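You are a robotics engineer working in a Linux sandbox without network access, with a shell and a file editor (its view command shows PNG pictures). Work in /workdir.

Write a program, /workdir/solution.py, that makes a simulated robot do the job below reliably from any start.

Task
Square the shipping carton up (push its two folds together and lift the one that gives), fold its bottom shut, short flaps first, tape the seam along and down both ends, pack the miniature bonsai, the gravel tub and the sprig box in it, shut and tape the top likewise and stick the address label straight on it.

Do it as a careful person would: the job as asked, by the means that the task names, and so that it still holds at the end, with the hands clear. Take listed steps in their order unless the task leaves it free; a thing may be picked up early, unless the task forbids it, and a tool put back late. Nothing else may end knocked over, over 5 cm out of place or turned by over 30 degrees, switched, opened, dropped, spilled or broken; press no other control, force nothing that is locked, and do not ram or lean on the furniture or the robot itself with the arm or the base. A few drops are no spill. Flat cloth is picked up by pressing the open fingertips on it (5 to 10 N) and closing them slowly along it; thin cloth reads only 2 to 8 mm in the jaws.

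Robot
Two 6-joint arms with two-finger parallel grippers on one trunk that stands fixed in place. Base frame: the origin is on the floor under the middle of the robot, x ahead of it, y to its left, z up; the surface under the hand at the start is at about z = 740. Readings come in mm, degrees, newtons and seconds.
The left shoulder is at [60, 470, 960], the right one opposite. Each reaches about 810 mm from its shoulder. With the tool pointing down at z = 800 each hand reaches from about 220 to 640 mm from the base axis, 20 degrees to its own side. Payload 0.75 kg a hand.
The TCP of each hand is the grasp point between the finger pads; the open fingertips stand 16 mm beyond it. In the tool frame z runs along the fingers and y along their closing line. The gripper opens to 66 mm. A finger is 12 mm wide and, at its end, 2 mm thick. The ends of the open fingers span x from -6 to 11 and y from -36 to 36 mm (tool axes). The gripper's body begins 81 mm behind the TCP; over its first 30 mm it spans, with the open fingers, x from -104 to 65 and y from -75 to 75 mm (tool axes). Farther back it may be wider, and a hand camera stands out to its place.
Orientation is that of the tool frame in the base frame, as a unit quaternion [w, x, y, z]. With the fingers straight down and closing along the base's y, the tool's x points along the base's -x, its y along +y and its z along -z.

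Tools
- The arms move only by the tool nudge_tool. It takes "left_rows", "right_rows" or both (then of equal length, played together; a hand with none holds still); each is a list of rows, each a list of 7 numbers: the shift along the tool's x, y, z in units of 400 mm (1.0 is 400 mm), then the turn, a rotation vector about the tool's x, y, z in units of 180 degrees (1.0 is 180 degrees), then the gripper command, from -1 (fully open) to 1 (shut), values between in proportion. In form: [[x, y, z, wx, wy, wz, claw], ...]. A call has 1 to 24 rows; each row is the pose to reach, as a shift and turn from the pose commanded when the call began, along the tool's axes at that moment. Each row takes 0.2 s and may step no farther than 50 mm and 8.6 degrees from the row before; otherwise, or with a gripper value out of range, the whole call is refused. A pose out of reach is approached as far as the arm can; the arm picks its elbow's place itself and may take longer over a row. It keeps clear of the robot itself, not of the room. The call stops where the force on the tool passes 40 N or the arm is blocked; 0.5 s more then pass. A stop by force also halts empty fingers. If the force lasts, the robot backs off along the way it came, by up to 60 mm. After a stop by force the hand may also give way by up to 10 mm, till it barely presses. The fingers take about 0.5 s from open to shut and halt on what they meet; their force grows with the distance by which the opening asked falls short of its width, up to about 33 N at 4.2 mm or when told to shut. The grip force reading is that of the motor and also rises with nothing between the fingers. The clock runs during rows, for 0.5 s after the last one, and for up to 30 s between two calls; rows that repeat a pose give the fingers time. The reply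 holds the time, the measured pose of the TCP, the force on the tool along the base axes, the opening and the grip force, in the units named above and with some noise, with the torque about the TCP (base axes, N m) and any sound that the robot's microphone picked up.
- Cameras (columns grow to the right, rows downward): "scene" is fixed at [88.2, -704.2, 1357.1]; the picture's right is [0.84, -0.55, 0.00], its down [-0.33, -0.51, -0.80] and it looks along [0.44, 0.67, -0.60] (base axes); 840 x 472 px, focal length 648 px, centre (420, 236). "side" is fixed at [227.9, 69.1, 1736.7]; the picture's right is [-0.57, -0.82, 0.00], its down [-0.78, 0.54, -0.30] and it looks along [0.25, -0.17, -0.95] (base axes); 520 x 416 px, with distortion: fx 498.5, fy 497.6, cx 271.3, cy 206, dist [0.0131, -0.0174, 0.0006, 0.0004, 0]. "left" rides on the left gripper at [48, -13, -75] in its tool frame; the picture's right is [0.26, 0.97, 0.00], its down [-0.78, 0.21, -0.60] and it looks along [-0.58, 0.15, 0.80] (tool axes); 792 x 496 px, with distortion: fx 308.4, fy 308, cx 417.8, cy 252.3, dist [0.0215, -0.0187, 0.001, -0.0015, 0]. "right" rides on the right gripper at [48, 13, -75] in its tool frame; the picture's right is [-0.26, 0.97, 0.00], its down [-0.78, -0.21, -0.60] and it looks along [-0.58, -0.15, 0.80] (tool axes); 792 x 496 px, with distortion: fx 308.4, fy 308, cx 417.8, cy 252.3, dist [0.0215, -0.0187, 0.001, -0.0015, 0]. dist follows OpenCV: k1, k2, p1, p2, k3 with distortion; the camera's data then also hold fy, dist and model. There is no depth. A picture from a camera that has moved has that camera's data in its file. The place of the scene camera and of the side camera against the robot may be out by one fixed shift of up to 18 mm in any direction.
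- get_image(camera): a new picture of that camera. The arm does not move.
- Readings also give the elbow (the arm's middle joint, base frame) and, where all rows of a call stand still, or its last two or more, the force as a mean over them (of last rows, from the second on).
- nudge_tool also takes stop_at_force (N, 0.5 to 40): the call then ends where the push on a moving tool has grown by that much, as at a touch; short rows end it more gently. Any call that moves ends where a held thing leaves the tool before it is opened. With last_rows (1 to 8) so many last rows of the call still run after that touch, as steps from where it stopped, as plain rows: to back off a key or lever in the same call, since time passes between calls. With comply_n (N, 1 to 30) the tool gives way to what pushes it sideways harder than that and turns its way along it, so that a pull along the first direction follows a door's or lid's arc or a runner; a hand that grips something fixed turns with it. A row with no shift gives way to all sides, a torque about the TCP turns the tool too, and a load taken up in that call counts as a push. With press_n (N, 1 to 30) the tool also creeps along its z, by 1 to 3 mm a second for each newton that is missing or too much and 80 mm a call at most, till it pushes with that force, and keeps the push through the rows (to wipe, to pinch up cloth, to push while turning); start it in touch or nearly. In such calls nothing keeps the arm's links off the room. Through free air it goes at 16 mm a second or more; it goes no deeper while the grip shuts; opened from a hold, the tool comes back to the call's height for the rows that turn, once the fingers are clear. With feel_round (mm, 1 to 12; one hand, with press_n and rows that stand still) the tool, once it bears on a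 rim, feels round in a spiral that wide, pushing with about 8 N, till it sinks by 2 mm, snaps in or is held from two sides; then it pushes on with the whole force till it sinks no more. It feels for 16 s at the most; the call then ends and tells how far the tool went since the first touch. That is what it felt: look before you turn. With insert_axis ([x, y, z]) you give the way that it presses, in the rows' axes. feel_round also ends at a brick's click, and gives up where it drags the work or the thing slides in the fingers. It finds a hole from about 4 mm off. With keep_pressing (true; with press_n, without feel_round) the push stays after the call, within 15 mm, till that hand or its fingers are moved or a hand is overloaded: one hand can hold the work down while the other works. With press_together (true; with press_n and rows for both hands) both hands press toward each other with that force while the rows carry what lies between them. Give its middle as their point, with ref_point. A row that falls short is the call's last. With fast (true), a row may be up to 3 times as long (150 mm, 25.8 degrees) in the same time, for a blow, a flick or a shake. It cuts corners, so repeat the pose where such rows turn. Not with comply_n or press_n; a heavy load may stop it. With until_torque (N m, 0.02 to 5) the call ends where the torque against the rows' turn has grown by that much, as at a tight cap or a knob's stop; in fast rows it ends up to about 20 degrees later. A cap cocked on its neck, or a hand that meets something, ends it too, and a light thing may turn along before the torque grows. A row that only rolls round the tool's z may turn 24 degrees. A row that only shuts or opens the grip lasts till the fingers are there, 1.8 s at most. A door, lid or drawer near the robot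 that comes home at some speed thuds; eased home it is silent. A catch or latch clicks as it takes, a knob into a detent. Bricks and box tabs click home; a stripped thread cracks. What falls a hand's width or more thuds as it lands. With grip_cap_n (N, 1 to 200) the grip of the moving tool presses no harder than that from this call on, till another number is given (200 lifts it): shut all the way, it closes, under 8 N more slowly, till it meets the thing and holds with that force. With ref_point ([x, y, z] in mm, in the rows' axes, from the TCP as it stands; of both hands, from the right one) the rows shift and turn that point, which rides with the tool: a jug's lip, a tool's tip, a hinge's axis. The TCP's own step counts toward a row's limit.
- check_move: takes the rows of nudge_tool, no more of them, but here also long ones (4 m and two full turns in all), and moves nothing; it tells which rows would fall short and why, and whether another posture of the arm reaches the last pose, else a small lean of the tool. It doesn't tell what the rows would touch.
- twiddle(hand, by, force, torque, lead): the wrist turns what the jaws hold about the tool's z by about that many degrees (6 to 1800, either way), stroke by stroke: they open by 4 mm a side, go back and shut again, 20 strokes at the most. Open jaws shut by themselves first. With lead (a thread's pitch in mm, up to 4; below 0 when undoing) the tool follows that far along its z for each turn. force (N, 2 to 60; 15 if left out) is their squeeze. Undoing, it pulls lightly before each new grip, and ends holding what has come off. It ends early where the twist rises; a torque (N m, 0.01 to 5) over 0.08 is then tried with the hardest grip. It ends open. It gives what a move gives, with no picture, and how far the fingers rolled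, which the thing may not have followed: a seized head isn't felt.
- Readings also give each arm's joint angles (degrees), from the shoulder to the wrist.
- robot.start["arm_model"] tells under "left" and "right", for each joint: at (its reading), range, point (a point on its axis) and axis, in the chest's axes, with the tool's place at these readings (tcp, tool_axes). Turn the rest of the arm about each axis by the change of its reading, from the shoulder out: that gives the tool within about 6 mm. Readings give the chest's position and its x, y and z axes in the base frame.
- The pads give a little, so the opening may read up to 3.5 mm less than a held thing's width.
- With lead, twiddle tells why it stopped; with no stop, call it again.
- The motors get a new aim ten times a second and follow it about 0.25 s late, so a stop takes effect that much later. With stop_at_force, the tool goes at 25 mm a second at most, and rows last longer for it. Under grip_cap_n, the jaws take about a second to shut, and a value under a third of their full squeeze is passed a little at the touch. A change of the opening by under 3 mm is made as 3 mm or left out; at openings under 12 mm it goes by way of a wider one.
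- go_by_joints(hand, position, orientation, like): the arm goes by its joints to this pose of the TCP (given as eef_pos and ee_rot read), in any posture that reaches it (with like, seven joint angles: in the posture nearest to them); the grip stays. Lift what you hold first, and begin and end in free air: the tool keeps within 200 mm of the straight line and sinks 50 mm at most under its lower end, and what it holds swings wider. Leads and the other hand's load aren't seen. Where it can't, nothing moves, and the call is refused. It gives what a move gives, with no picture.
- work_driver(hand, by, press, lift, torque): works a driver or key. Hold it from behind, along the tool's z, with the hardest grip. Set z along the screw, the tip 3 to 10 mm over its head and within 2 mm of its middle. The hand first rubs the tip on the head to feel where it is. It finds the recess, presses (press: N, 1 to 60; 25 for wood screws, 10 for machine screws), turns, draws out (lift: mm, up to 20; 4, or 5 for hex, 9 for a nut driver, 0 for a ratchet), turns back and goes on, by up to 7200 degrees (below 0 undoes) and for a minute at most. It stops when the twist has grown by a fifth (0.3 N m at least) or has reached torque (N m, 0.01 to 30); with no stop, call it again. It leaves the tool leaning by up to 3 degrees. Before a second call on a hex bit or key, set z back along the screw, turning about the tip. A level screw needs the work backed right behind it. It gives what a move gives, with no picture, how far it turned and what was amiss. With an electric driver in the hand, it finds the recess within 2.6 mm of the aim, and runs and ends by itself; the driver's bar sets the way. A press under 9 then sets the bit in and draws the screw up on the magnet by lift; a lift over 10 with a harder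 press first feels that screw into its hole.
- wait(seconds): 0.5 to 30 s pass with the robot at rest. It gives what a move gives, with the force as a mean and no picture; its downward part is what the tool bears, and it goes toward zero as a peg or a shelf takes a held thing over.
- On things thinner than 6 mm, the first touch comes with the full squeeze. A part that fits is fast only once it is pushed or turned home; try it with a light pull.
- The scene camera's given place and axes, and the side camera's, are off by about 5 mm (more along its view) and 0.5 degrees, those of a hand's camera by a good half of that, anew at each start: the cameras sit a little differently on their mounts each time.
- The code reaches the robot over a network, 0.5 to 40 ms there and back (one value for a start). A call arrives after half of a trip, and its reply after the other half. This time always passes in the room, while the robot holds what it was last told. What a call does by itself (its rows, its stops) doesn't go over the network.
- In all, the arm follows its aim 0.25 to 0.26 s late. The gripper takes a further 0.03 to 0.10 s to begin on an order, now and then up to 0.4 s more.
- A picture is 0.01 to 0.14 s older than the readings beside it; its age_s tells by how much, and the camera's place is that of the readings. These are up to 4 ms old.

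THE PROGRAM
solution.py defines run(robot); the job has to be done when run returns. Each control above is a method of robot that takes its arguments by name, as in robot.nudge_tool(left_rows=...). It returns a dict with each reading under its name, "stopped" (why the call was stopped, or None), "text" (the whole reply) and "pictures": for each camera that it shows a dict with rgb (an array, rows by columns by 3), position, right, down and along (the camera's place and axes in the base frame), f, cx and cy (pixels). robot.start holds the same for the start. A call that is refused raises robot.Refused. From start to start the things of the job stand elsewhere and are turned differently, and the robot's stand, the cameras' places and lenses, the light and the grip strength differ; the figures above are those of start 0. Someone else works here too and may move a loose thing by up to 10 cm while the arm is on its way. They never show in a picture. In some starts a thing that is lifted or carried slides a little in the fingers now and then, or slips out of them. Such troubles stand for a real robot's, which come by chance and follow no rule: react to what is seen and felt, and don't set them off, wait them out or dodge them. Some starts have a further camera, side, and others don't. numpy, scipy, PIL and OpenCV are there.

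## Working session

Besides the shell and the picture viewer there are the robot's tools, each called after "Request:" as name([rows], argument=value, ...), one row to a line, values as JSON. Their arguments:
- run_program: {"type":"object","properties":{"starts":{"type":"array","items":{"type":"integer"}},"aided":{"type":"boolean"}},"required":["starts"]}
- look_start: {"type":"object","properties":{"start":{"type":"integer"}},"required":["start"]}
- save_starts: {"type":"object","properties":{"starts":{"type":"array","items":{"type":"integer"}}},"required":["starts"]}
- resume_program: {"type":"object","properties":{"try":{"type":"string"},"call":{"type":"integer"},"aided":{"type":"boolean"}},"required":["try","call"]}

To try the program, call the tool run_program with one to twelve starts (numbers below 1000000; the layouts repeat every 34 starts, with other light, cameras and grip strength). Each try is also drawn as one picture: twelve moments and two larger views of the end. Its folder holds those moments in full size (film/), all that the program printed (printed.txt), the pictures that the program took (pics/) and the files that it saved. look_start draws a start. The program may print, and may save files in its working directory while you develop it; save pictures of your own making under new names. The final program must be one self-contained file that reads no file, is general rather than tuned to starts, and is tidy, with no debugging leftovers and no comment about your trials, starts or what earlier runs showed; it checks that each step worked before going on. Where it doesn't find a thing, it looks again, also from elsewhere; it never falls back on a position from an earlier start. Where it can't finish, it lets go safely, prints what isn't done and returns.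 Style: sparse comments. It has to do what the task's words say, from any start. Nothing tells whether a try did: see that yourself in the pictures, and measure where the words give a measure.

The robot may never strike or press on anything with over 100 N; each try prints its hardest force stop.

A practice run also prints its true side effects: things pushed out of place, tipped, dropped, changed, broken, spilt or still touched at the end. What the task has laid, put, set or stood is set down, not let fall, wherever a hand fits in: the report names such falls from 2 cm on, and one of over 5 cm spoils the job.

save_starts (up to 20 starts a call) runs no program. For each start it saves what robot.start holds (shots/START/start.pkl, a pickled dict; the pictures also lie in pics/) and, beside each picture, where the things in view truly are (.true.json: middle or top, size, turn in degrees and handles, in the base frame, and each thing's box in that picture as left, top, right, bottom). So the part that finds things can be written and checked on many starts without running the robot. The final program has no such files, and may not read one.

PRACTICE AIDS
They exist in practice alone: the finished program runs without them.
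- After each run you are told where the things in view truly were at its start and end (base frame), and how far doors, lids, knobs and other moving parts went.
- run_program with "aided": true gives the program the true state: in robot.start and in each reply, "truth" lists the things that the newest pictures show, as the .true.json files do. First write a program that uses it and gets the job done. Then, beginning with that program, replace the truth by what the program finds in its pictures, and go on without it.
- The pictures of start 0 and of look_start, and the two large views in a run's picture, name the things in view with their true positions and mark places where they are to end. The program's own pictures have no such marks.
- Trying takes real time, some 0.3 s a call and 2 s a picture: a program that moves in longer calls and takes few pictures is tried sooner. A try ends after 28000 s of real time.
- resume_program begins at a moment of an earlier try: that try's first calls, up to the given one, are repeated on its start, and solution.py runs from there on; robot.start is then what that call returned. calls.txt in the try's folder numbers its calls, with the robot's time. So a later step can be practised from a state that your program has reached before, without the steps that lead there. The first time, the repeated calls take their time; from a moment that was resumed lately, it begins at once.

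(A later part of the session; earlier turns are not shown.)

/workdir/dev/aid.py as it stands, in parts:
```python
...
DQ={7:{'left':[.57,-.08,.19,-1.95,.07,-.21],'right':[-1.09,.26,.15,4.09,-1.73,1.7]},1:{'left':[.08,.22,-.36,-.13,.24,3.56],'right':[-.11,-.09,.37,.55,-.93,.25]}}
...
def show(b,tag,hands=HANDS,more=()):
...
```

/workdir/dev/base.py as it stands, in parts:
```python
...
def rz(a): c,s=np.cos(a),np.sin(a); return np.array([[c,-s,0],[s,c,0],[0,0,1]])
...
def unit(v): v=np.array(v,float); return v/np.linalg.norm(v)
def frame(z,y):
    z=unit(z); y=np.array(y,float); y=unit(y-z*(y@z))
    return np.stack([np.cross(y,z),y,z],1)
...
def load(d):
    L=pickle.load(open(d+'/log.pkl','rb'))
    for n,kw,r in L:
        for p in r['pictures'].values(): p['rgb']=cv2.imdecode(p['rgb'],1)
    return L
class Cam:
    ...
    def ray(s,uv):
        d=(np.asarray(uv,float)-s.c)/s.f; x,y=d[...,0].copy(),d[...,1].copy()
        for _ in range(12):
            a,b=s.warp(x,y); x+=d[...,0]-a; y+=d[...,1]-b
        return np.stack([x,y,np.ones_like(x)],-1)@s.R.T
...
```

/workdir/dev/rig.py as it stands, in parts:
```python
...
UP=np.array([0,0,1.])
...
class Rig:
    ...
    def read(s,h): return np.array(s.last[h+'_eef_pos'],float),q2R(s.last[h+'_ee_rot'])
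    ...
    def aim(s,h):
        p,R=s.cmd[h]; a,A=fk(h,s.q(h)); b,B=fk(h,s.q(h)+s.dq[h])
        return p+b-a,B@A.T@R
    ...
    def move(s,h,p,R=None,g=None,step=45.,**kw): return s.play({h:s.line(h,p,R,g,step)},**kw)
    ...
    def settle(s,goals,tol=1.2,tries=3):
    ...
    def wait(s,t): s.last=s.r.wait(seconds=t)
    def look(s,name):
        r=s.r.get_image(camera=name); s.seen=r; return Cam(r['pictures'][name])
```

View /workdir/tmp/m2.png

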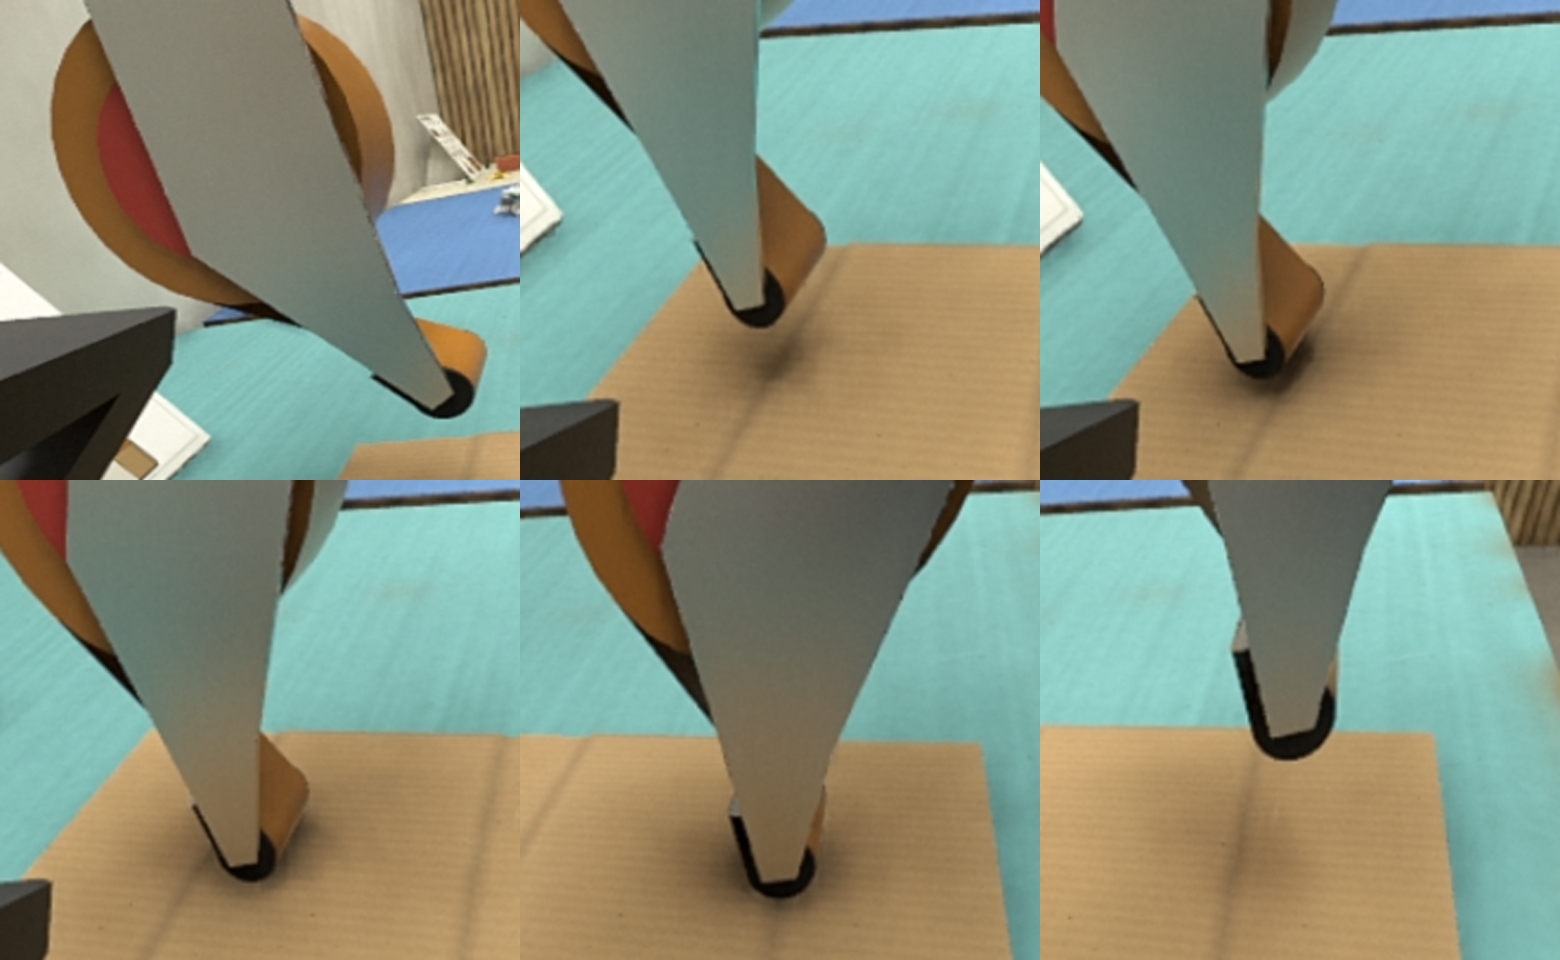

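```bash
cd /workdir && tail -5 runs/009_start7/calls.txt | cut -c1-200; ls runs/009_start7; python3 - <<'E'
exec(open('dev/base.py').read())
L=load('runs/009_start7')
print(L[-4][2]['text'][:1500]); print([k for k in L[-4][2]])
for t in L[-1][2]['truth']: print(t)
E
cat > dev/x_gun2.py <<'E'
G_=['red tape gun']
BETA=np.radians(51)
GP=np.array([-57.2,-13,.8]); GR=frame([np.cos(BETA),0,-np.sin(BETA)],[0,1,0]); ROL=np.array([144,-50,0.])
def gunpose(roller,P,phi):
    f=np.radians(phi); a=-(P*np.cos(f)+UP*np.sin(f)); bb=-P*np.sin(f)+UP*np.cos(f); G=np.stack([a,bb,np.cross(a,bb)],1)
    return np.array(roller)+G@(GP-ROL),G@GR
def snd(b):
    t=[l for l in b.last['text'].split('\n') if 'sound' in l.lower() or 'hear' in l.lower()]
    if t: print('   ',t)
def main(b):
    b.dq={h:np.array(v) for h,v in DQ[7].items()}
    P=np.array([-1.,0,0]); r0=np.array([490,-170,800.]); phi=70
    b.move('right',*gunpose(r0,P,phi)); b.settle({'right':gunpose(r0,P,phi)}); b.look('left'); show(b,'low',['right'],G_)
    for z in(765,750,740,730):
        r0[2]=z; b.move('right',*gunpose(r0,P,phi),step=5); show(b,f'z{z}',['right'],G_); snd(b)
    b.wait(1.5); b.look('left')
    for k in range(3):
        r0+=P*25; b.move('right',*gunpose(r0,P,phi),step=5);snd(b); b.look('left'); show(b,'pull',['right'],G_)
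    for k in range(3):
        r0+=UP*25; b.move('right',*gunpose(r0,P,phi),step=5);snd(b); b.look('left'); show(b,'lift',['right'],G_)
    b.look('scene')
E
./mk dev/x_gun2.py
```

```text
45 50.9 s nudge_tool
46 50.9 s get_image
47 52.3 s nudge_tool
48 52.3 s get_image
49 52.4 s get_image
calls.txt
film
film.png
log.pkl
out.txt
pics
printed.txt
solution.py
taken
['stopped', 'text', 'taken', 'truth', 'pictures']
{'name': 'shipping carton', 'centre': [449.0, -54.0, 742.0], 'size': [220.0, 111.0, 4.0], 'yaw': -90.0, 'tilt': 0, 'foot_top_z': [740.0, 743.0]}
{'name': 'miniature bonsai', 'centre': [456.0, 315.0, 783.0], 'size': [54.0, 54.0, 86.0], 'yaw': -162.0, 'tilt': 0, 'foot_top_z': [740.0, 826.0]}
{'name': 'shipping carton inside', 'top': [399.0, -55.0, 818.0], 'size': [208.0, 138.0], 'yaw': -90.0}
{'name': 'gravel tub', 'centre': [312.0, 283.0, 771.0], 'size': [52.0, 52.0, 62.0], 'yaw': 174.0, 'tilt': 0, 'foot_top_z': [740.0, 802.0]}
{'name': 'sprig box', 'centre': [315.0, 152.0, 757.0], 'size': [90.0, 50.0, 35.0], 'yaw': -12.0, 'tilt': 0, 'foot_top_z': [740.0, 775.0]}
{'name': 'address label', 'centre': [555.0, 220.0, 815.0], 'size': [76.0, 114.0, 0.0], 'yaw': -90.0, 'tilt': 0, 'foot_top_z': [814.0, 816.0]}
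{'name': 'red tape gun', 'centre': [378.0, -209.0, 965.0], 'size': [307.0, 125.0, 58.0], 'yaw': 3.0, 'tilt': 91, 'foot_top_z': [799.0, 1131.0], 'handles': [[329.0, -210.0, 1046.0]]}
{'name': 'shipping carton left wall', 'centre': [448.0, -19.0, 748.0], 'moves': 'turns', 'axis': [-1.0, -0.01, 0.0], 'pivot': [449.0, -94.0, 749.0], 'now': 2.0, 'shut_open': [90.0, 0.0]}
{'name': 'shipping carton left bottom flap', 'centre': [358.0, -20.0, 748.0], 'handles': [[329.0, -44.0, 749.0]], 'moves': 'turns', 'axis': [0.01, -1.0, 0.03], 'pivot': [397.0, -19.0, 748.0], 'now': 0.0, 'shut_open': [90.0, 0.0]}
{'name': 'shipping carton front bottom flap', 'centre': [355.0, -55.0, 742.0], 'handles': [[325.0, -19.0, 742.0]], 'moves': 'turns', 'axis': [-0.01, 1.0, 0.0], 'pivot': [393.0, -55.0, 742.0], 'now': 0.0, 'shut_open': [90.0, 0.0]}
{'name': 'shipping carton left top flap', 'centre': [538.0, -18.0, 748.0], 'handles': [[568.0, -18.0, 748.0]], 'moves': 'turns', 'axis': [-0.01, 1.0, -0.03], 'pivot': [500.0, -19.0, 748.0], 'now': 0.0, 'shut_open': [90.0, 0.0]}
{'name': 'shipping carton front top flap', 'centre': [542.0, -53.0, 742.0], 'handles': [[572.0, -53.0, 742.0]], 'moves': 'turns', 'axis': [0.01, -1.0, 0.0], 'pivot': [504.0, -54.0, 742.0], 'now': 0.0, 'shut_open': [90.0, 0.0]}
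{'name': 'shipping carton back wall', 'centre': [450.0, -204.0, 751.0], 'moves': 'turns', 'axis': [-1.0, -0.01, 0.0], 'pivot': [451.0, -314.0, 749.0], 'now': 178.0, 'shut_open': [90.0, 0.0]}
{'name': 'shipping carton back bottom flap', 'centre': [356.0, -205.0, 751.0], 'handles': [[327.0, -241.0, 751.0]], 'moves': 'turns', 'axis': [0.01, -1.0, 0.0], 'pivot': [394.0, -204.0, 751.0], 'now': 0.0, 'shut_open': [90.0, 0.0]}
{'name': 'shipping carton back top flap', 'centre': [544.0, -203.0, 751.0], 'handles': [[573.0, -203.0, 751.0]], 'moves': 'turns', 'axis': [-0.01, 1.0, 0.0], 'pivot': [506.0, -203.0, 751.0], 'now': 0.0, 'shut_open': [90.0, 0.0]}
{'name': 'label feeder', 'centre': [581.0, 220.0, 777.0], 'size': [120.0, 118.0, 75.0], 'yaw': -90.0, 'tilt': 0, 'foot_top_z': [740.0, 815.0]}
```

Request:
resume_program(try="009_start7", call=47, aided=true)

```text
start 7: the program ran to its end; ended at 74 s after 24 calls; force stops 1, the hardest at 50 N; side effects: post gun is still touched; picture: runs/010_start7/film.png
truly, at the start (base frame, mm): shipping carton middle [450.0, -55.0, 742.0], turned -90.0 degrees; miniature bonsai middle [456.0, 315.0, 783.0], turned -162.0 degrees; shipping carton inside top [400.0, -55.0, 818.0], turned -90.0 degrees; gravel tub middle [312.0, 283.0, 771.0], turned 174.0 degrees; sprig box middle [315.0, 152.0, 757.0], turned -12.0 degrees; address label middle [555.0, 220.0, 815.0], turned -90.0 degrees; shipping carton front bottom flap middle [356.0, -55.0, 742.0], turned to 0.0 degrees (shut 90.0, open 0.0); shipping carton left bottom flap middle [360.0, -20.0, 748.0], turned to 0.0 degrees (shut 90.0, open 0.0); shipping carton back bottom flap middle [356.0, -205.0, 751.0], turned to 0.0 degrees (shut 90.0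, open 0.0); shipping carton left wall middle [450.0, -20.0, 748.0], turned to 2.0 degrees (shut 90.0, open 0.0); shipping carton back wall middle [450.0, -205.0, 751.0], turned to 178.0 degrees (shut 90.0, open 0.0); label feeder middle [581.0, 220.0, 777.0], turned -90.0 degrees; shipping carton left top flap middle [540.0, -20.0, 748.0], turned to 0.0 degrees (shut 90.0, open 0.0); shipping carton front top flap middle [544.0, -55.0, 742.0], turned to 0.0 degrees (shut 90.0, open 0.0); shipping carton back top flap middle [544.0, -205.0, 751.0], turned to 0.0 degrees (shut 90.0, open 0.0); red tape gun middle [464.0, -456.0, 769.0], turned 10.0 degrees
truly, at the end (base frame, mm): shipping carton middle [449.0, -54.0, 742.0], turned -89.0 degrees; miniature bonsai middle [456.0, 315.0, 783.0], turned -162.0 degrees; shipping carton inside top [399.0, -55.0, 818.0], turned -89.0 degrees; gravel tub middle [312.0, 283.0, 771.0], turned 174.0 degrees; sprig box middle [315.0, 152.0, 757.0], turned -12.0 degrees; address label middle [555.0, 220.0, 815.0], turned -90.0 degrees; red tape gun middle [411.0, -180.0, 947.0], turned 1.0 degrees; shipping carton left wall middle [448.0, -19.0, 748.0], turned to 2.0 degrees (shut 90.0, open 0.0); shipping carton left bottom flap middle [358.0, -20.0, 748.0], turned to 0.0 degrees (shut 90.0, open 0.0); shipping carton front bottom flap middle [355.0, -55.0, 742.0], turned to 0.0 degrees (shut 90.0, open 0.0); shipping carton left top flap middle [538.0, -18.0, 748.0], turned to 0.0 degrees (shut 90.0, open 0.0); shipping carton front top flap middle [542.0, -53.0, 742.0], turned to 0.0 degrees (shut 90.0, open 0.0); shipping carton back wall middle [450.0, -204.0, 751.0], turned to 178.0 degrees (shut 90.0, open 0.0); shipping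 carton back bottom flap middle [356.0, -205.0, 751.0], turned to 0.0 degrees (shut 90.0, open 0.0); shipping carton back top flap middle [544.0, -203.0, 751.0], turned to 0.4 degrees (shut 90.0, open 0.0); label feeder middle [581.0, 220.0, 777.0], turned -90.0 degrees
truly, parts that move: shipping carton front bottom flap turns from 90 (shut) to 0 (open) degrees: 0 at the start, 0 to 0 on the way, 0 at the end; shipping carton left bottom flap turns from 90 (shut) to 0 (open) degrees: 0 at the start, 0 to 0 on the way, 0 at the end; shipping carton back bottom flap turns from 90 (shut) to 0 (open) degrees: 0 at the start, 0 to 0 on the way, 0 at the end; shipping carton left wall turns from 90 (shut) to 0 (open) degrees: 2 at the start, 2 to 2 on the way, 2 at the end; shipping carton back wall turns from 90 (shut) to 0 (open) degrees: 178 at the start, 178 to 178 on the way, 178 at the end; shipping carton left top flap turns from 90 (shut) to 0 (open) degrees: 0 at the start, 0 to 0 on the way, 0 at the end; shipping carton front top flap turns from 90 (shut) to 0 (open) degrees: 0 at the start, 0 to 0 on the way, 0 at the end; shipping carton back top flap turns from 90 (shut) to 0 (open) degrees: 0 at the start, 0 to 0.4 on the way, 0.4 at the end
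```

```bash
cd /workdir && ./last; d=$(ls -d runs/* | tail -1); python3 - <<'E'
import cv2,numpy as np,glob
d=sorted(glob.glob('runs/*'))[-1]
fs=sorted(glob.glob(d+'/pics/*_left.png'))[-8:]
o=[]
for f in fs:
    im=cv2.imread(f)[0:260,280:620]; o.append(cv2.resize(im,(400,306),interpolation=cv2.INTER_CUBIC))
cv2.imwrite('tmp/m2.png',np.vstack([np.hstack(o[:4]),np.hstack(o[4:])]))
E
```

```text
/workdir/runs/010_start7
low #5 r:[ 456. -171. 1002.] e[0. 0. 0.] F[ 1.  1. -3.] o22 | kw178 lw2 C[449 -54 742] y-90 t0 red tape gun[ 491 -177  953] y3.0 t91 
z765 #6 r:[ 458. -172.  970.] e[ 2. -1.  3.] F[ 1. -0. -2.] o22 | kw178 lw2 C[449 -54 742] y-90 t0 red tape gun[ 493 -179  921] y2.0 t91 
z750 #7 r:[ 459. -170.  963.] e[ 3.  1. 11.] F[1. 0. 4.] o22 | kw178 lw2 C[449 -54 746] y-90 t2 red tape gun[ 494 -175  914] y5.0 t92 
z740 #8 r:[ 461. -168.  962.] e[ 5.  3. 20.] F[-0. -1. 10.] o22 | kw178 lw2 C[449 -54 746] y-90 t2 red tape gun[ 497 -174  914] y4.0 t92 
z730 #9 r:[ 462. -166.  961.] e[ 6.  5. 29.] F[-0. -1. 14.] o22 | kw178 lw2 C[449 -54 745] y-89 t2 red tape gun[ 499 -172  914] y3.0 t92 
pull #13 r:[ 442. -168.  954.] e[11.  3. 22.] F[4. 0. 9.] o23 | kw178 lw2 C[449 -54 746] y-89 t2 red tape gun[ 483 -173  912] y3.0 t92 
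pull #15 r:[ 417. -171.  951.] e[11.  1. 19.] F[ 4. -0.  7.] o24 | kw178 lw2 C[449 -54 745] y-89 t2 red tape gun[ 460 -177  911] y1.0 t91 
pull #17 r:[ 393. -170.  950.] e[13.  2. 18.] F[4. 0. 8.] o24 | kw178 lw2 C[449 -54 744] y-89 t1 red tape gun[ 436 -176  911] y0.0 t91 
lift #19 r:[ 384. -173.  956.] e[ 3. -2. -1.] F[ 3.  0. -2.] o23 | kw178 lw2 C[449 -54 743] y-89 t1 red tape gun[ 423 -179  913] y0.0 t91 
lift #21 r:[ 380. -174.  970.] e[ -2.  -3. -11.] F[ 1.  0. -8.] o22 | kw178 lw2 C[449 -54 742] y-89 t0 red tape gun[ 412 -181  923] y0.0 t90 
lift #23 r:[ 378. -173.  994.] e[ -3.  -2. -12.] F[ 0.  1. -7.] o22 | kw178 lw2 C[449 -54 742] y-89 t0 red tape gun[ 411 -180  947] y1.0 t90 
```

View /workdir/tmp/m2.png

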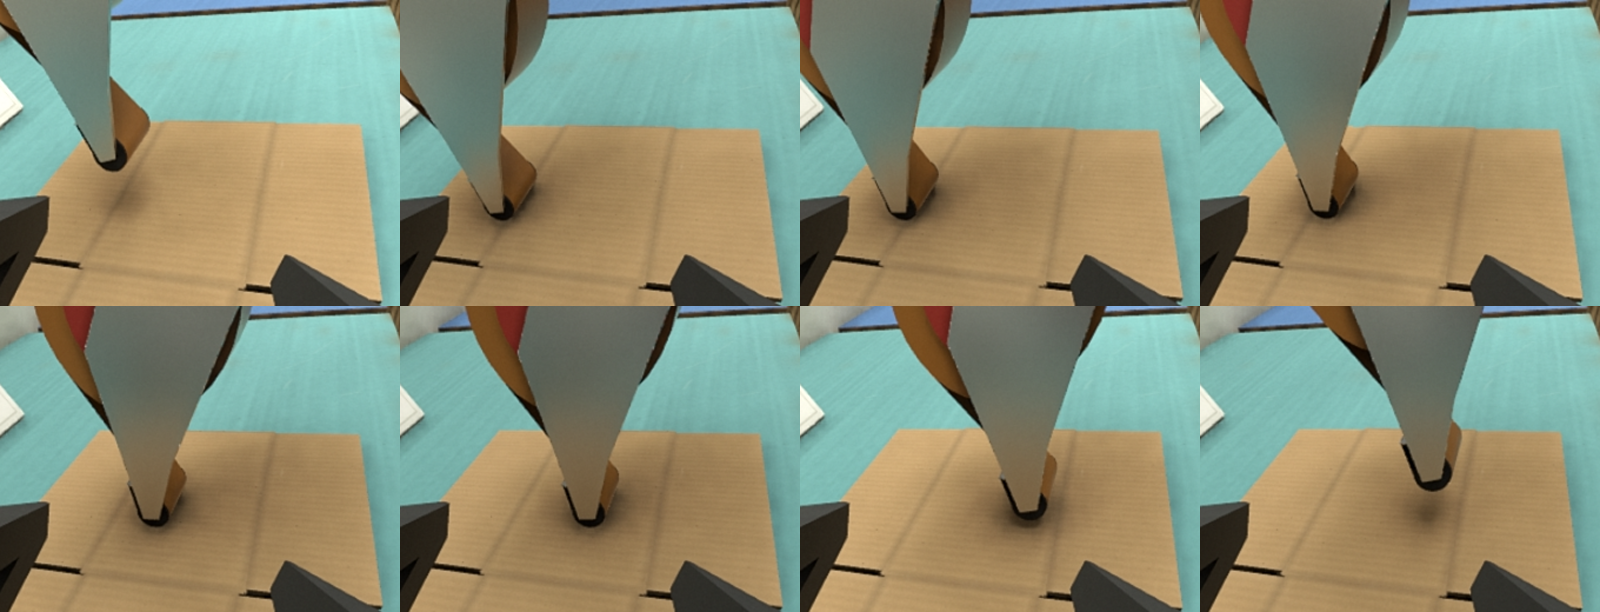

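```bash
cd /workdir && python3 - <<'E'
s=open('dev/x_gun2.py').read()
s=s[:s.index('def main')]+'''
def main(b):
    b.dq={h:np.array(v) for h,v in DQ[7].items()}
    P=np.array([-1.,0,0])
    for phi,x0,dx in((70,410,70),(100,480,-70),(128,480,-70),(40,480,-70)):
        try:
            r0=np.array([x0,-170,810.])
            b.move('right',*gunpose(r0,P,phi)); show(b,f'phi{phi}',['right'],G_)
            r0[2]=748; b.move('right',*gunpose(r0,P,phi),step=8); b.wait(1); show(b,'down',['right'],G_); snd(b); b.look('left')
            r0[0]+=dx; b.move('right',*gunpose(r0,P,phi),step=6);snd(b); show(b,'pull',['right'],G_)
            r0[2]=820; b.move('right',*gunpose(r0,P,phi),step=8);snd(b); b.look('left'); show(b,'lift',['right'],G_)
        except ValueError as e: print(e)
'''
open('dev/x_gun2.py','w').write(s)
E
./mk dev/x_gun2.py
```

```text
(no output)
```

Request:
resume_program(try="009_start7", call=47, aided=true)

```text
start 7: the program ran to its end; ended at 84 s after 21 calls; force stops 0; side effects: post gun is still touched; picture: runs/011_start7/film.png
truly, at the start (base frame, mm): shipping carton middle [450.0, -55.0, 742.0], turned -90.0 degrees; miniature bonsai middle [456.0, 315.0, 783.0], turned -162.0 degrees; shipping carton inside top [400.0, -55.0, 818.0], turned -90.0 degrees; gravel tub middle [312.0, 283.0, 771.0], turned 174.0 degrees; sprig box middle [315.0, 152.0, 757.0], turned -12.0 degrees; address label middle [555.0, 220.0, 815.0], turned -90.0 degrees; shipping carton front bottom flap middle [356.0, -55.0, 742.0], turned to 0.0 degrees (shut 90.0, open 0.0); shipping carton left bottom flap middle [360.0, -20.0, 748.0], turned to 0.0 degrees (shut 90.0, open 0.0); shipping carton back bottom flap middle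 [356.0, -205.0, 751.0], turned to 0.0 degrees (shut 90.0, open 0.0); shipping carton left wall middle [450.0, -20.0, 748.0], turned to 2.0 degrees (shut 90.0, open 0.0); shipping carton back wall middle [450.0, -205.0, 751.0], turned to 178.0 degrees (shut 90.0, open 0.0); label feeder middle [581.0, 220.0, 777.0], turned -90.0 degrees; shipping carton left top flap middle [540.0, -20.0, 748.0], turned to 0.0 degrees (shut 90.0, open 0.0); shipping carton front top flap middle [544.0, -55.0, 742.0], turned to 0.0 degrees (shut 90.0, open 0.0); shipping carton back top flap middle [544.0, -205.0, 751.0], turned to 0.0 degrees (shut 90.0, open 0.0); red tape gun middle [464.0, -456.0, 769.0], turned 10.0 degrees
truly, at the end (base frame, mm): shipping carton middle [449.0, -54.0, 742.0], turned -90.0 degrees; miniature bonsai middle [456.0, 315.0, 783.0], turned -162.0 degrees; shipping carton inside top [399.0, -54.0, 818.0], turned -90.0 degrees; gravel tub middle [312.0, 283.0, 771.0], turned 174.0 degrees; sprig box middle [315.0, 152.0, 757.0], turned -12.0 degrees; address label middle [555.0, 220.0, 815.0], turned -90.0 degrees; red tape gun middle [338.0, -180.0, 949.0], turned -1.0 degrees; shipping carton left wall middle [448.0, -19.0, 748.0], turned to 2.0 degrees (shut 90.0, open 0.0); shipping carton left bottom flap middle [358.0, -20.0, 748.0], turned to 0.0 degrees (shut 90.0, open 0.0); shipping carton front bottom flap middle [355.0, -55.0, 742.0], turned to 0.0 degrees (shut 90.0, open 0.0); shipping carton left top flap middle [538.0, -18.0, 748.0], turned to 0.0 degrees (shut 90.0, open 0.0); shipping carton front top flap middle [542.0, -53.0, 742.0], turned to 0.0 degrees (shut 90.0, open 0.0); shipping carton back wall middle [450.0, -204.0,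 751.0], turned to 178.0 degrees (shut 90.0, open 0.0); shipping carton back bottom flap middle [356.0, -205.0, 751.0], turned to 0.0 degrees (shut 90.0, open 0.0); shipping carton back top flap middle [544.0, -203.0, 751.0], turned to 0.0 degrees (shut 90.0, open 0.0); label feeder middle [581.0, 220.0, 777.0], turned -90.0 degrees
truly, parts that move: shipping carton front bottom flap turns from 90 (shut) to 0 (open) degrees: 0 at the start, 0 to 0 on the way, 0 at the end; shipping carton left bottom flap turns from 90 (shut) to 0 (open) degrees: 0 at the start, 0 to 0 on the way, 0 at the end; shipping carton back bottom flap turns from 90 (shut) to 0 (open) degrees: 0 at the start, 0 to 0 on the way, 0 at the end; shipping carton left wall turns from 90 (shut) to 0 (open) degrees: 2 at the start, 2 to 2 on the way, 2 at the end; shipping carton back wall turns from 90 (shut) to 0 (open) degrees: 178 at the start, 178 to 178 on the way, 178 at the end; shipping carton left top flap turns from 90 (shut) to 0 (open) degrees: 0 at the start, 0 to 0 on the way, 0 at the end; shipping carton front top flap turns from 90 (shut) to 0 (open) degrees: 0 at the start, 0 to 0 on the way, 0 at the end; shipping carton back top flap turns from 90 (shut) to 0 (open) degrees: 0 at the start, 0 to 0 on the way, 0 at the end
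```

```bash
cd /workdir && ./last; python3 - <<'E'
import cv2,numpy as np,glob
d=sorted(glob.glob('runs/*'))[-1]
fs=sorted(glob.glob(d+'/pics/*_left.png'))[-8:]
o=[]
for f in fs:
    im=cv2.imread(f)[0:260,280:620]; o.append(cv2.resize(im,(400,306),interpolation=cv2.INTER_CUBIC))
cv2.imwrite('tmp/m2.png',np.vstack([np.hstack(o[:4]),np.hstack(o[4:])]))
E
```

```text
/workdir/runs/011_start7
phi70 #1 r:[ 375. -172. 1019.] e[-1. -2.  7.] F[-4. -1. -5.] o22 | kw178 lw2 C[449 -54 742] y-90 t0 red tape gun[ 410 -178  970] y3.0 t91 
down #3 r:[ 382. -169.  964.] e[ 6.  2. 14.] F[ 0.  0. -2.] o22 | kw178 lw2 C[449 -54 742] y-90 t0 red tape gun[ 418 -175  916] y3.0 t92 
pull #5 r:[ 448. -168.  963.] e[ 2.  3. 13.] F[-5. -2. -3.] o22 | kw178 lw2 C[449 -54 745] y-90 t1 red tape gun[ 484 -174  915] y4.0 t91 
lift #7 r:[ 446. -170. 1019.] e[ 0.  1. -3.] F[ 0.  1. -8.] o22 | kw178 lw2 C[449 -54 742] y-90 t0 red tape gun[ 480 -176  970] y3.0 t91 
phi100 #8 r:[ 554. -171. 1014.] e[ 3. -0. 12.] F[-7. -2. -6.] o22 | kw178 lw2 C[449 -54 742] y-90 t0 red tape gun[ 558 -177  953] y171.0 t91 
down #10 r:[ 558. -171.  958.] e[ 7. -0. 18.] F[ 0.  0. -1.] o22 | kw178 lw2 C[449 -54 742] y-90 t0 red tape gun[ 562 -177  898] y171.0 t91 
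pull #12 r:[ 493. -170.  957.] e[12.  1. 17.] F[5. 1. 4.] o22 | kw178 lw2 C[449 -54 745] y-90 t2 red tape gun[ 497 -175  896] y168.0 t92 
lift #14 r:[ 486. -172. 1009.] e[ 5. -1. -3.] F[ 1. -1. -7.] o22 | kw178 lw2 C[449 -54 742] y-90 t0 red tape gun[ 488 -178  948] y177.0 t90 
right hand cannot reach [ 595. -171.  962.]
phi40 #15 r:[ 357. -171.  970.] e[8. 0. 3.] F[ 4.  2. -6.] o22 | kw178 lw2 C[449 -54 742] y-90 t0 red tape gun[ 412 -178  947] y-1.0 t90 
down #17 r:[ 358. -168.  917.] e[ 8.  3. 11.] F[-0. -0. -1.] o22 | kw178 lw2 C[449 -54 742] y-90 t0 red tape gun[ 413 -174  894] y0.0 t91 
pull #19 r:[ 291. -168.  916.] e[11.  3. 10.] F[ 2.  2. -5.] o22 | kw178 lw2 C[449 -54 744] y-90 t1 red tape gun[ 346 -173  892] y0.0 t91 
lift #21 r:[ 283. -173.  974.] e[ 4. -2. -3.] F[ 1. -0. -7.] o22 | kw178 lw2 C[449 -54 742] y-90 t0 red tape gun[ 338 -180  949] y-1.0 t90 Traceback (most recent call last):
  File "<stdin>", line 7, in <module>
    return _nx.concatenate(arrs, 0, dtype=dtype, casting=casting)
           ~~~~~~~~~~~~~~~^^^^^^^^^^^^^^^^^^^^^^^^^^^^^^^^^^^^^^^
ValueError: all the input array dimensions except for the concatenation axis must match exactly, but along dimension 1, the array at index 0 has size 1600 and the array at index 1 has size 800
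```

View /workdir/tmp/m2.png

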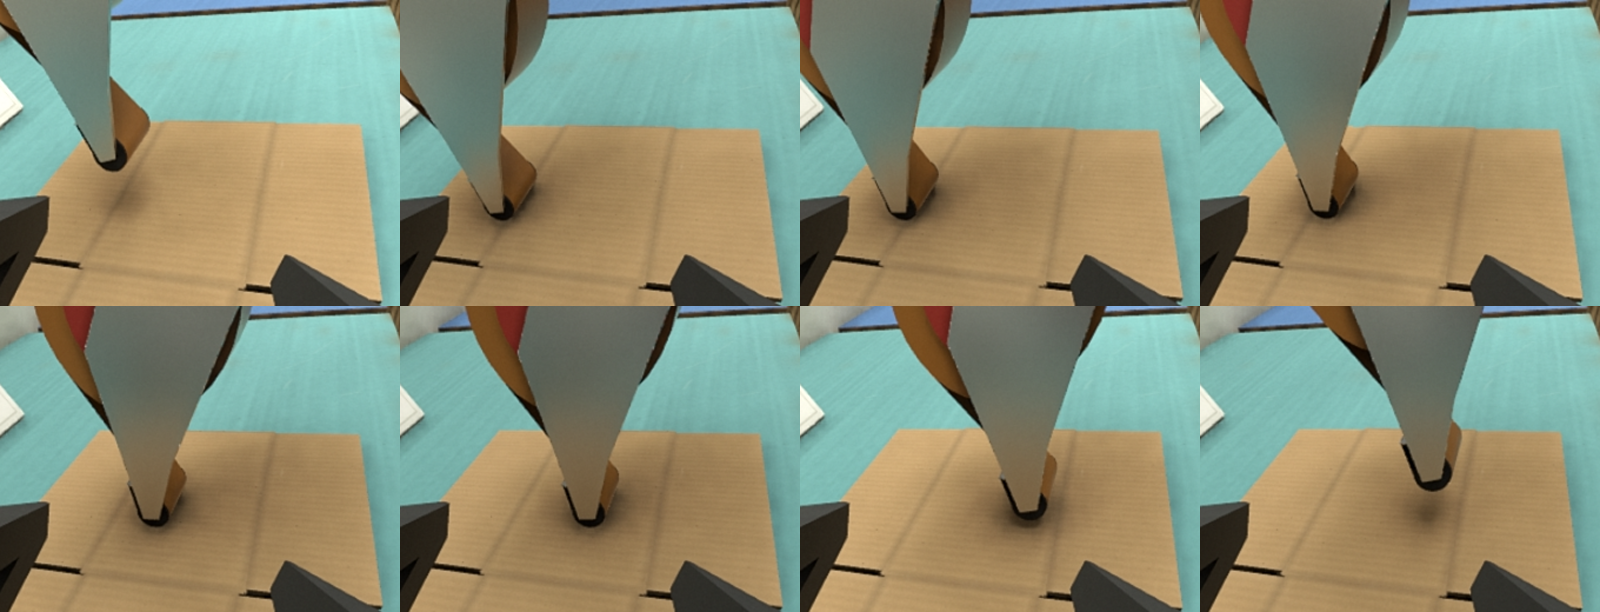

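```bash
cd /workdir && cat > pics <<'E'
#!/usr/bin/env python3
# pics PATTERN[,PATTERN] [cols] [tilewidth] [crop x0,y0,x1,y1 | -] [slice a:b:c] [run offset or name]
import sys,glob,cv2,numpy as np,os
a=sys.argv[1:]+[None]*6
runs=sorted(glob.glob('/workdir/runs/*'))
d=runs[-1] if not a[5] else (runs[-int(a[5])] if a[5].isdigit() else '/workdir/runs/'+a[5])
fs=sorted(set(f for p in a[0].split(',') for f in (glob.glob(f'{d}/film/*.png') if p=='film' else glob.glob(f'{d}/{p[1:]}*.*g') if p[0]=='@' else glob.glob(f'{d}/pics/*{p}*.png'))))
if a[4] and a[4]!='-': fs=fs[slice(*[int(x) if x else None for x in a[4].split(':')])]
cols=int(a[1] or 4); W=int(a[2] or 400); o=[]
for f in fs:
    im=cv2.imread(f)
    if a[3] and a[3]!='-': x0,y0,x1,y1=map(int,a[3].split(',')); im=im[y0:y1,x0:x1]
    im=cv2.resize(im,(W,int(W*im.shape[0]/im.shape[1])),interpolation=cv2.INTER_AREA if W<im.shape[1] else cv2.INTER_CUBIC)
    cv2.putText(im,os.path.basename(f)[:-4],(2,12),0,.42,(0,0,0),3); cv2.putText(im,os.path.basename(f)[:-4],(2,12),0,.42,(0,255,255),1); o.append(im)
H=max(i.shape[0] for i in o); o=[np.pad(i,((0,H-i.shape[0]),(0,0),(0,0))) for i in o]
while len(o)%cols and len(o)>cols: o.append(o[0]*0)
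im=np.vstack([np.hstack(o[i:i+cols]) for i in range(0,len(o),cols)]); cv2.imwrite('/workdir/tmp/m.png',im); print(d,len(fs),im.shape)
E
chmod +x pics; ./pics left 3 400 240,0,660,280 -6:
```

```text
bash: pics: Is a directory
bash: ./pics: Is a directory
```

View /workdir/tmp/m.png

```text
The path /workdir/tmp/m.png does not exist. Please provide a valid path.
```

```bash
cd /workdir && ls pics | head -3; cat > mo <<'E'
#!/usr/bin/env python3
# mo PATTERN[,PATTERN] [cols] [tilewidth] [crop x0,y0,x1,y1 | -] [slice a:b:c] [run offset or name]
import sys,glob,cv2,numpy as np,os
a=sys.argv[1:]+[None]*6
runs=sorted(glob.glob('/workdir/runs/*'))
d=runs[-1] if not a[5] else (runs[-int(a[5])] if a[5].isdigit() else '/workdir/runs/'+a[5])
fs=sorted(set(f for p in a[0].split(',') for f in (glob.glob(f'{d}/film/*.png') if p=='film' else glob.glob(f'{d}/{p[1:]}*.*g') if p[0]=='@' else glob.glob(f'{d}/pics/*{p}*.png'))))
if a[4] and a[4]!='-': fs=fs[slice(*[int(x) if x else None for x in a[4].split(':')])]
cols=int(a[1] or 4); W=int(a[2] or 400); o=[]
for f in fs:
    im=cv2.imread(f)
    if a[3] and a[3]!='-': x0,y0,x1,y1=map(int,a[3].split(',')); im=im[y0:y1,x0:x1]
    im=cv2.resize(im,(W,int(W*im.shape[0]/im.shape[1])),interpolation=cv2.INTER_AREA if W<im.shape[1] else cv2.INTER_CUBIC)
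    cv2.putText(im,os.path.basename(f)[:-4],(2,12),0,.42,(0,0,0),3); cv2.putText(im,os.path.basename(f)[:-4],(2,12),0,.42,(0,255,255),1); o.append(im)
H=max(i.shape[0] for i in o); o=[np.pad(i,((0,H-i.shape[0]),(0,0),(0,0))) for i in o]
while len(o)%cols and len(o)>cols: o.append(o[0]*0)
im=np.vstack([np.hstack(o[i:i+cols]) for i in range(0,len(o),cols)]); cv2.imwrite('/workdir/tmp/m.png',im); print(d,len(fs),im.shape)
E
chmod +x mo; ./mo left 3 400 240,0,660,280 -6:
```

```text
/workdir/runs/011_start7 6 (532, 1200, 3)
```

View /workdir/tmp/m.png

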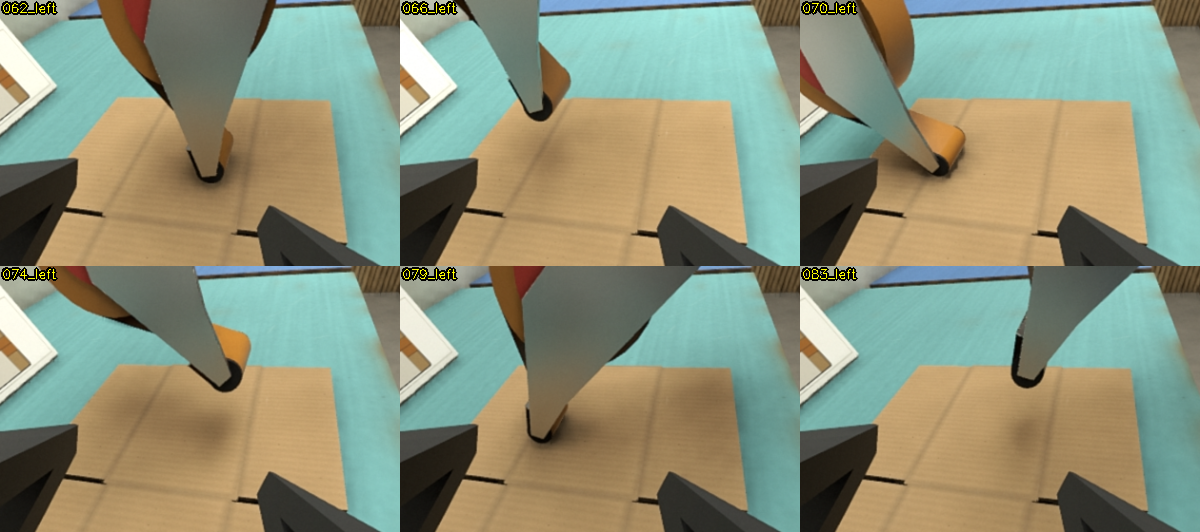

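```bash
cd /workdir && python3 - <<'E'
s=open('dev/x_gun2.py').read()
s=s[:s.index('def main')]+'''
def main(b):
    b.dq={h:np.array(v) for h,v in DQ[7].items()}
    c=b.look('left'); r0=c.p+unit(c.ray(np.array([420.,110])))*170; print(c.p,r0)
    for yaw,phi in((0,60),(40,60),(75,60),(75,20),(40,20),(-40,80),(-75,80),(-90,110)):
        try:
            P=rz(np.radians(yaw))@np.array([-1.,0,0])
            b.move('right',*gunpose(r0,P,phi)); show(b,f'{yaw} phi{phi}',['right'],G_); b.look('left')
        except ValueError as e: print(e)
'''
open('dev/x_gun2.py','w').write(s)
E
./mk dev/x_gun2.py
```

```text
(no output)
```

Request:
resume_program(try="009_start7", call=47, aided=true)

```text
start 7: the program ran to its end; ended at 60 s after 11 calls; force stops 0; side effects: post gun is still touched; picture: runs/012_start7/film.png
truly, at the start (base frame, mm): shipping carton middle [450.0, -55.0, 742.0], turned -90.0 degrees; miniature bonsai middle [456.0, 315.0, 783.0], turned -162.0 degrees; shipping carton inside top [400.0, -55.0, 818.0], turned -90.0 degrees; gravel tub middle [312.0, 283.0, 771.0], turned 174.0 degrees; sprig box middle [315.0, 152.0, 757.0], turned -12.0 degrees; address label middle [555.0, 220.0, 815.0], turned -90.0 degrees; shipping carton front bottom flap middle [356.0, -55.0, 742.0], turned to 0.0 degrees (shut 90.0, open 0.0); shipping carton left bottom flap middle [360.0, -20.0, 748.0], turned to 0.0 degrees (shut 90.0, open 0.0); shipping carton back bottom flap middle [356.0, -205.0, 751.0], turned to 0.0 degrees (shut 90.0, open 0.0); shipping carton left wall middle [450.0, -20.0, 748.0], turned to 2.0 degrees (shut 90.0, open 0.0); shipping carton back wall middle [450.0, -205.0, 751.0], turned to 178.0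 degrees (shut 90.0, open 0.0); label feeder middle [581.0, 220.0, 777.0], turned -90.0 degrees; shipping carton left top flap middle [540.0, -20.0, 748.0], turned to 0.0 degrees (shut 90.0, open 0.0); shipping carton front top flap middle [544.0, -55.0, 742.0], turned to 0.0 degrees (shut 90.0, open 0.0); shipping carton back top flap middle [544.0, -205.0, 751.0], turned to 0.0 degrees (shut 90.0, open 0.0); red tape gun middle [464.0, -456.0, 769.0], turned 10.0 degrees
truly, at the end (base frame, mm): shipping carton middle [449.0, -54.0, 742.0], turned -90.0 degrees; miniature bonsai middle [456.0, 315.0, 783.0], turned -162.0 degrees; shipping carton inside top [399.0, -55.0, 818.0], turned -90.0 degrees; gravel tub middle [312.0, 283.0, 771.0], turned 174.0 degrees; sprig box middle [315.0, 152.0, 757.0], turned -12.0 degrees; address label middle [555.0, 220.0, 815.0], turned -90.0 degrees; red tape gun middle [361.0, -155.0, 958.0], turned 41.0 degrees; shipping carton left wall middle [448.0, -19.0, 748.0], turned to 2.0 degrees (shut 90.0, open 0.0); shipping carton left bottom flap middle [358.0, -20.0, 748.0], turned to 0.0 degrees (shut 90.0, open 0.0); shipping carton front bottom flap middle [355.0, -55.0, 742.0], turned to 0.0 degrees (shut 90.0, open 0.0); shipping carton left top flap middle [538.0, -18.0, 748.0], turned to 0.0 degrees (shut 90.0, open 0.0); shipping carton front top flap middle [542.0, -53.0, 742.0], turned to 0.0 degrees (shut 90.0, open 0.0); shipping carton back bottom flap middle [356.0, -205.0, 751.0], turned to 0.0 degrees (shut 90.0, open 0.0); shipping carton back wall middle [450.0, -204.0, 751.0], turned to 178.0 degrees (shut 90.0, open 0.0); shipping carton back top flap middle [544.0, -203.0, 751.0], turned to 0.0 degrees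 (shut 90.0, open 0.0); label feeder middle [581.0, 220.0, 777.0], turned -90.0 degrees
truly, parts that move: shipping carton front bottom flap turns from 90 (shut) to 0 (open) degrees: 0 at the start, 0 to 0 on the way, 0 at the end; shipping carton left bottom flap turns from 90 (shut) to 0 (open) degrees: 0 at the start, 0 to 0 on the way, 0 at the end; shipping carton back bottom flap turns from 90 (shut) to 0 (open) degrees: 0 at the start, 0 to 0 on the way, 0 at the end; shipping carton left wall turns from 90 (shut) to 0 (open) degrees: 2 at the start, 2 to 2 on the way, 2 at the end; shipping carton back wall turns from 90 (shut) to 0 (open) degrees: 178 at the start, 178 to 178 on the way, 178 at the end; shipping carton left top flap turns from 90 (shut) to 0 (open) degrees: 0 at the start, 0 to 0 on the way, 0 at the end; shipping carton front top flap turns from 90 (shut) to 0 (open) degrees: 0 at the start, 0 to 0 on the way, 0 at the end; shipping carton back top flap turns from 90 (shut) to 0 (open) degrees: 0 at the start, 0 to 0 on the way, 0 at the end
```

```bash
cd /workdir && ./last | cut -c1-80; ./mo left 4 420 280,0,560,220 -8:
```

```text
/workdir/runs/012_start7
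[387.7  64.4 920.8] [442.2 -80.6 850.9]
0 phi60 #2 r:[ 373.  -83. 1049.] e[-0. -2.  5.] F[-3. -2. -5.] o22 | kw178 lw2 C
40 phi60 #4 r:[ 391. -125. 1052.] e[1. 0. 8.] F[-4. -2. -4.] o22 | kw178 lw2 C[4
75 phi60 #6 r:[ 430. -147. 1054.] e[ 5.  0. 10.] F[-8. -4. -6.] o22 | kw178 lw2 
75 phi20 #8 r:[ 405. -249.  966.] e[ 7.  2. 11.] F[ 0.  0. -3.] o22 | kw178 lw2 
40 phi20 #10 r:[ 315. -192.  960.] e[7. 2. 5.] F[ 3.  1. -7.] o22 | kw178 lw2 C[
right joint limit [ 43.   0. 116.  77.   8.  73.]
right joint limit [ 45.  -2. 136. 175.  31. -36.]
right joint limit [ 42.  -4. 142. 185.  37. -12.]
/workdir/runs/012_start7 6 (660, 1680, 3)
```

View /workdir/tmp/m.png

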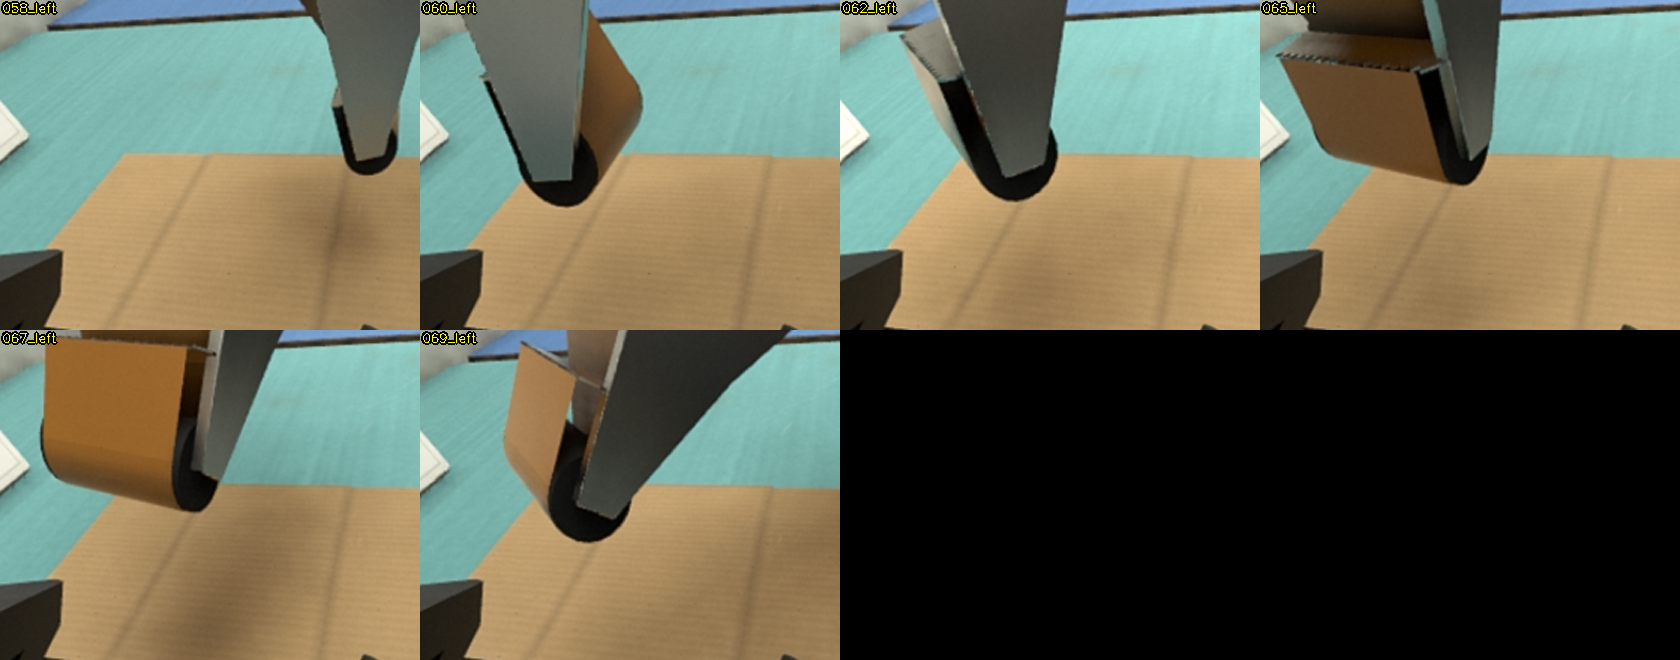

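```bash
cd /workdir && python3 - <<'E'
s=open('dev/x_gun2.py').read()
s=s[:s.index('def main')]+'''
def main(b):
    b.dq={h:np.array(v) for h,v in DQ[7].items()}
    P=np.array([-1.,0,0]); p,R=b.aim('left'); b.move('left',p+[-30,130,20])
    for phi,x0,y,dx in((70,470,-20,-80),(110,430,-20,-50),(135,380,-120,-50),(145,360,-180,-40)):
        try:
            r0=np.array([x0,y,820.])
            b.move('right',*gunpose(r0,P,phi)); show(b,f'phi{phi}',['right'],G_)
            r0[2]=742; b.move('right',*gunpose(r0,P,phi),step=8); b.wait(1); show(b,'down',['right'],G_); snd(b); b.look('left')
            r0[0]+=dx; b.move('right',*gunpose(r0,P,phi),step=6);snd(b); show(b,'pull',['right'],G_)
            r0[2]=820; b.move('right',*gunpose(r0,P,phi),step=8);snd(b); b.look('left'); show(b,'lift',['right'],G_)
        except ValueError as e: print(e)
'''
open('dev/x_gun2.py','w').write(s)
E
./mk dev/x_gun2.py
```

```text
(no output)
```

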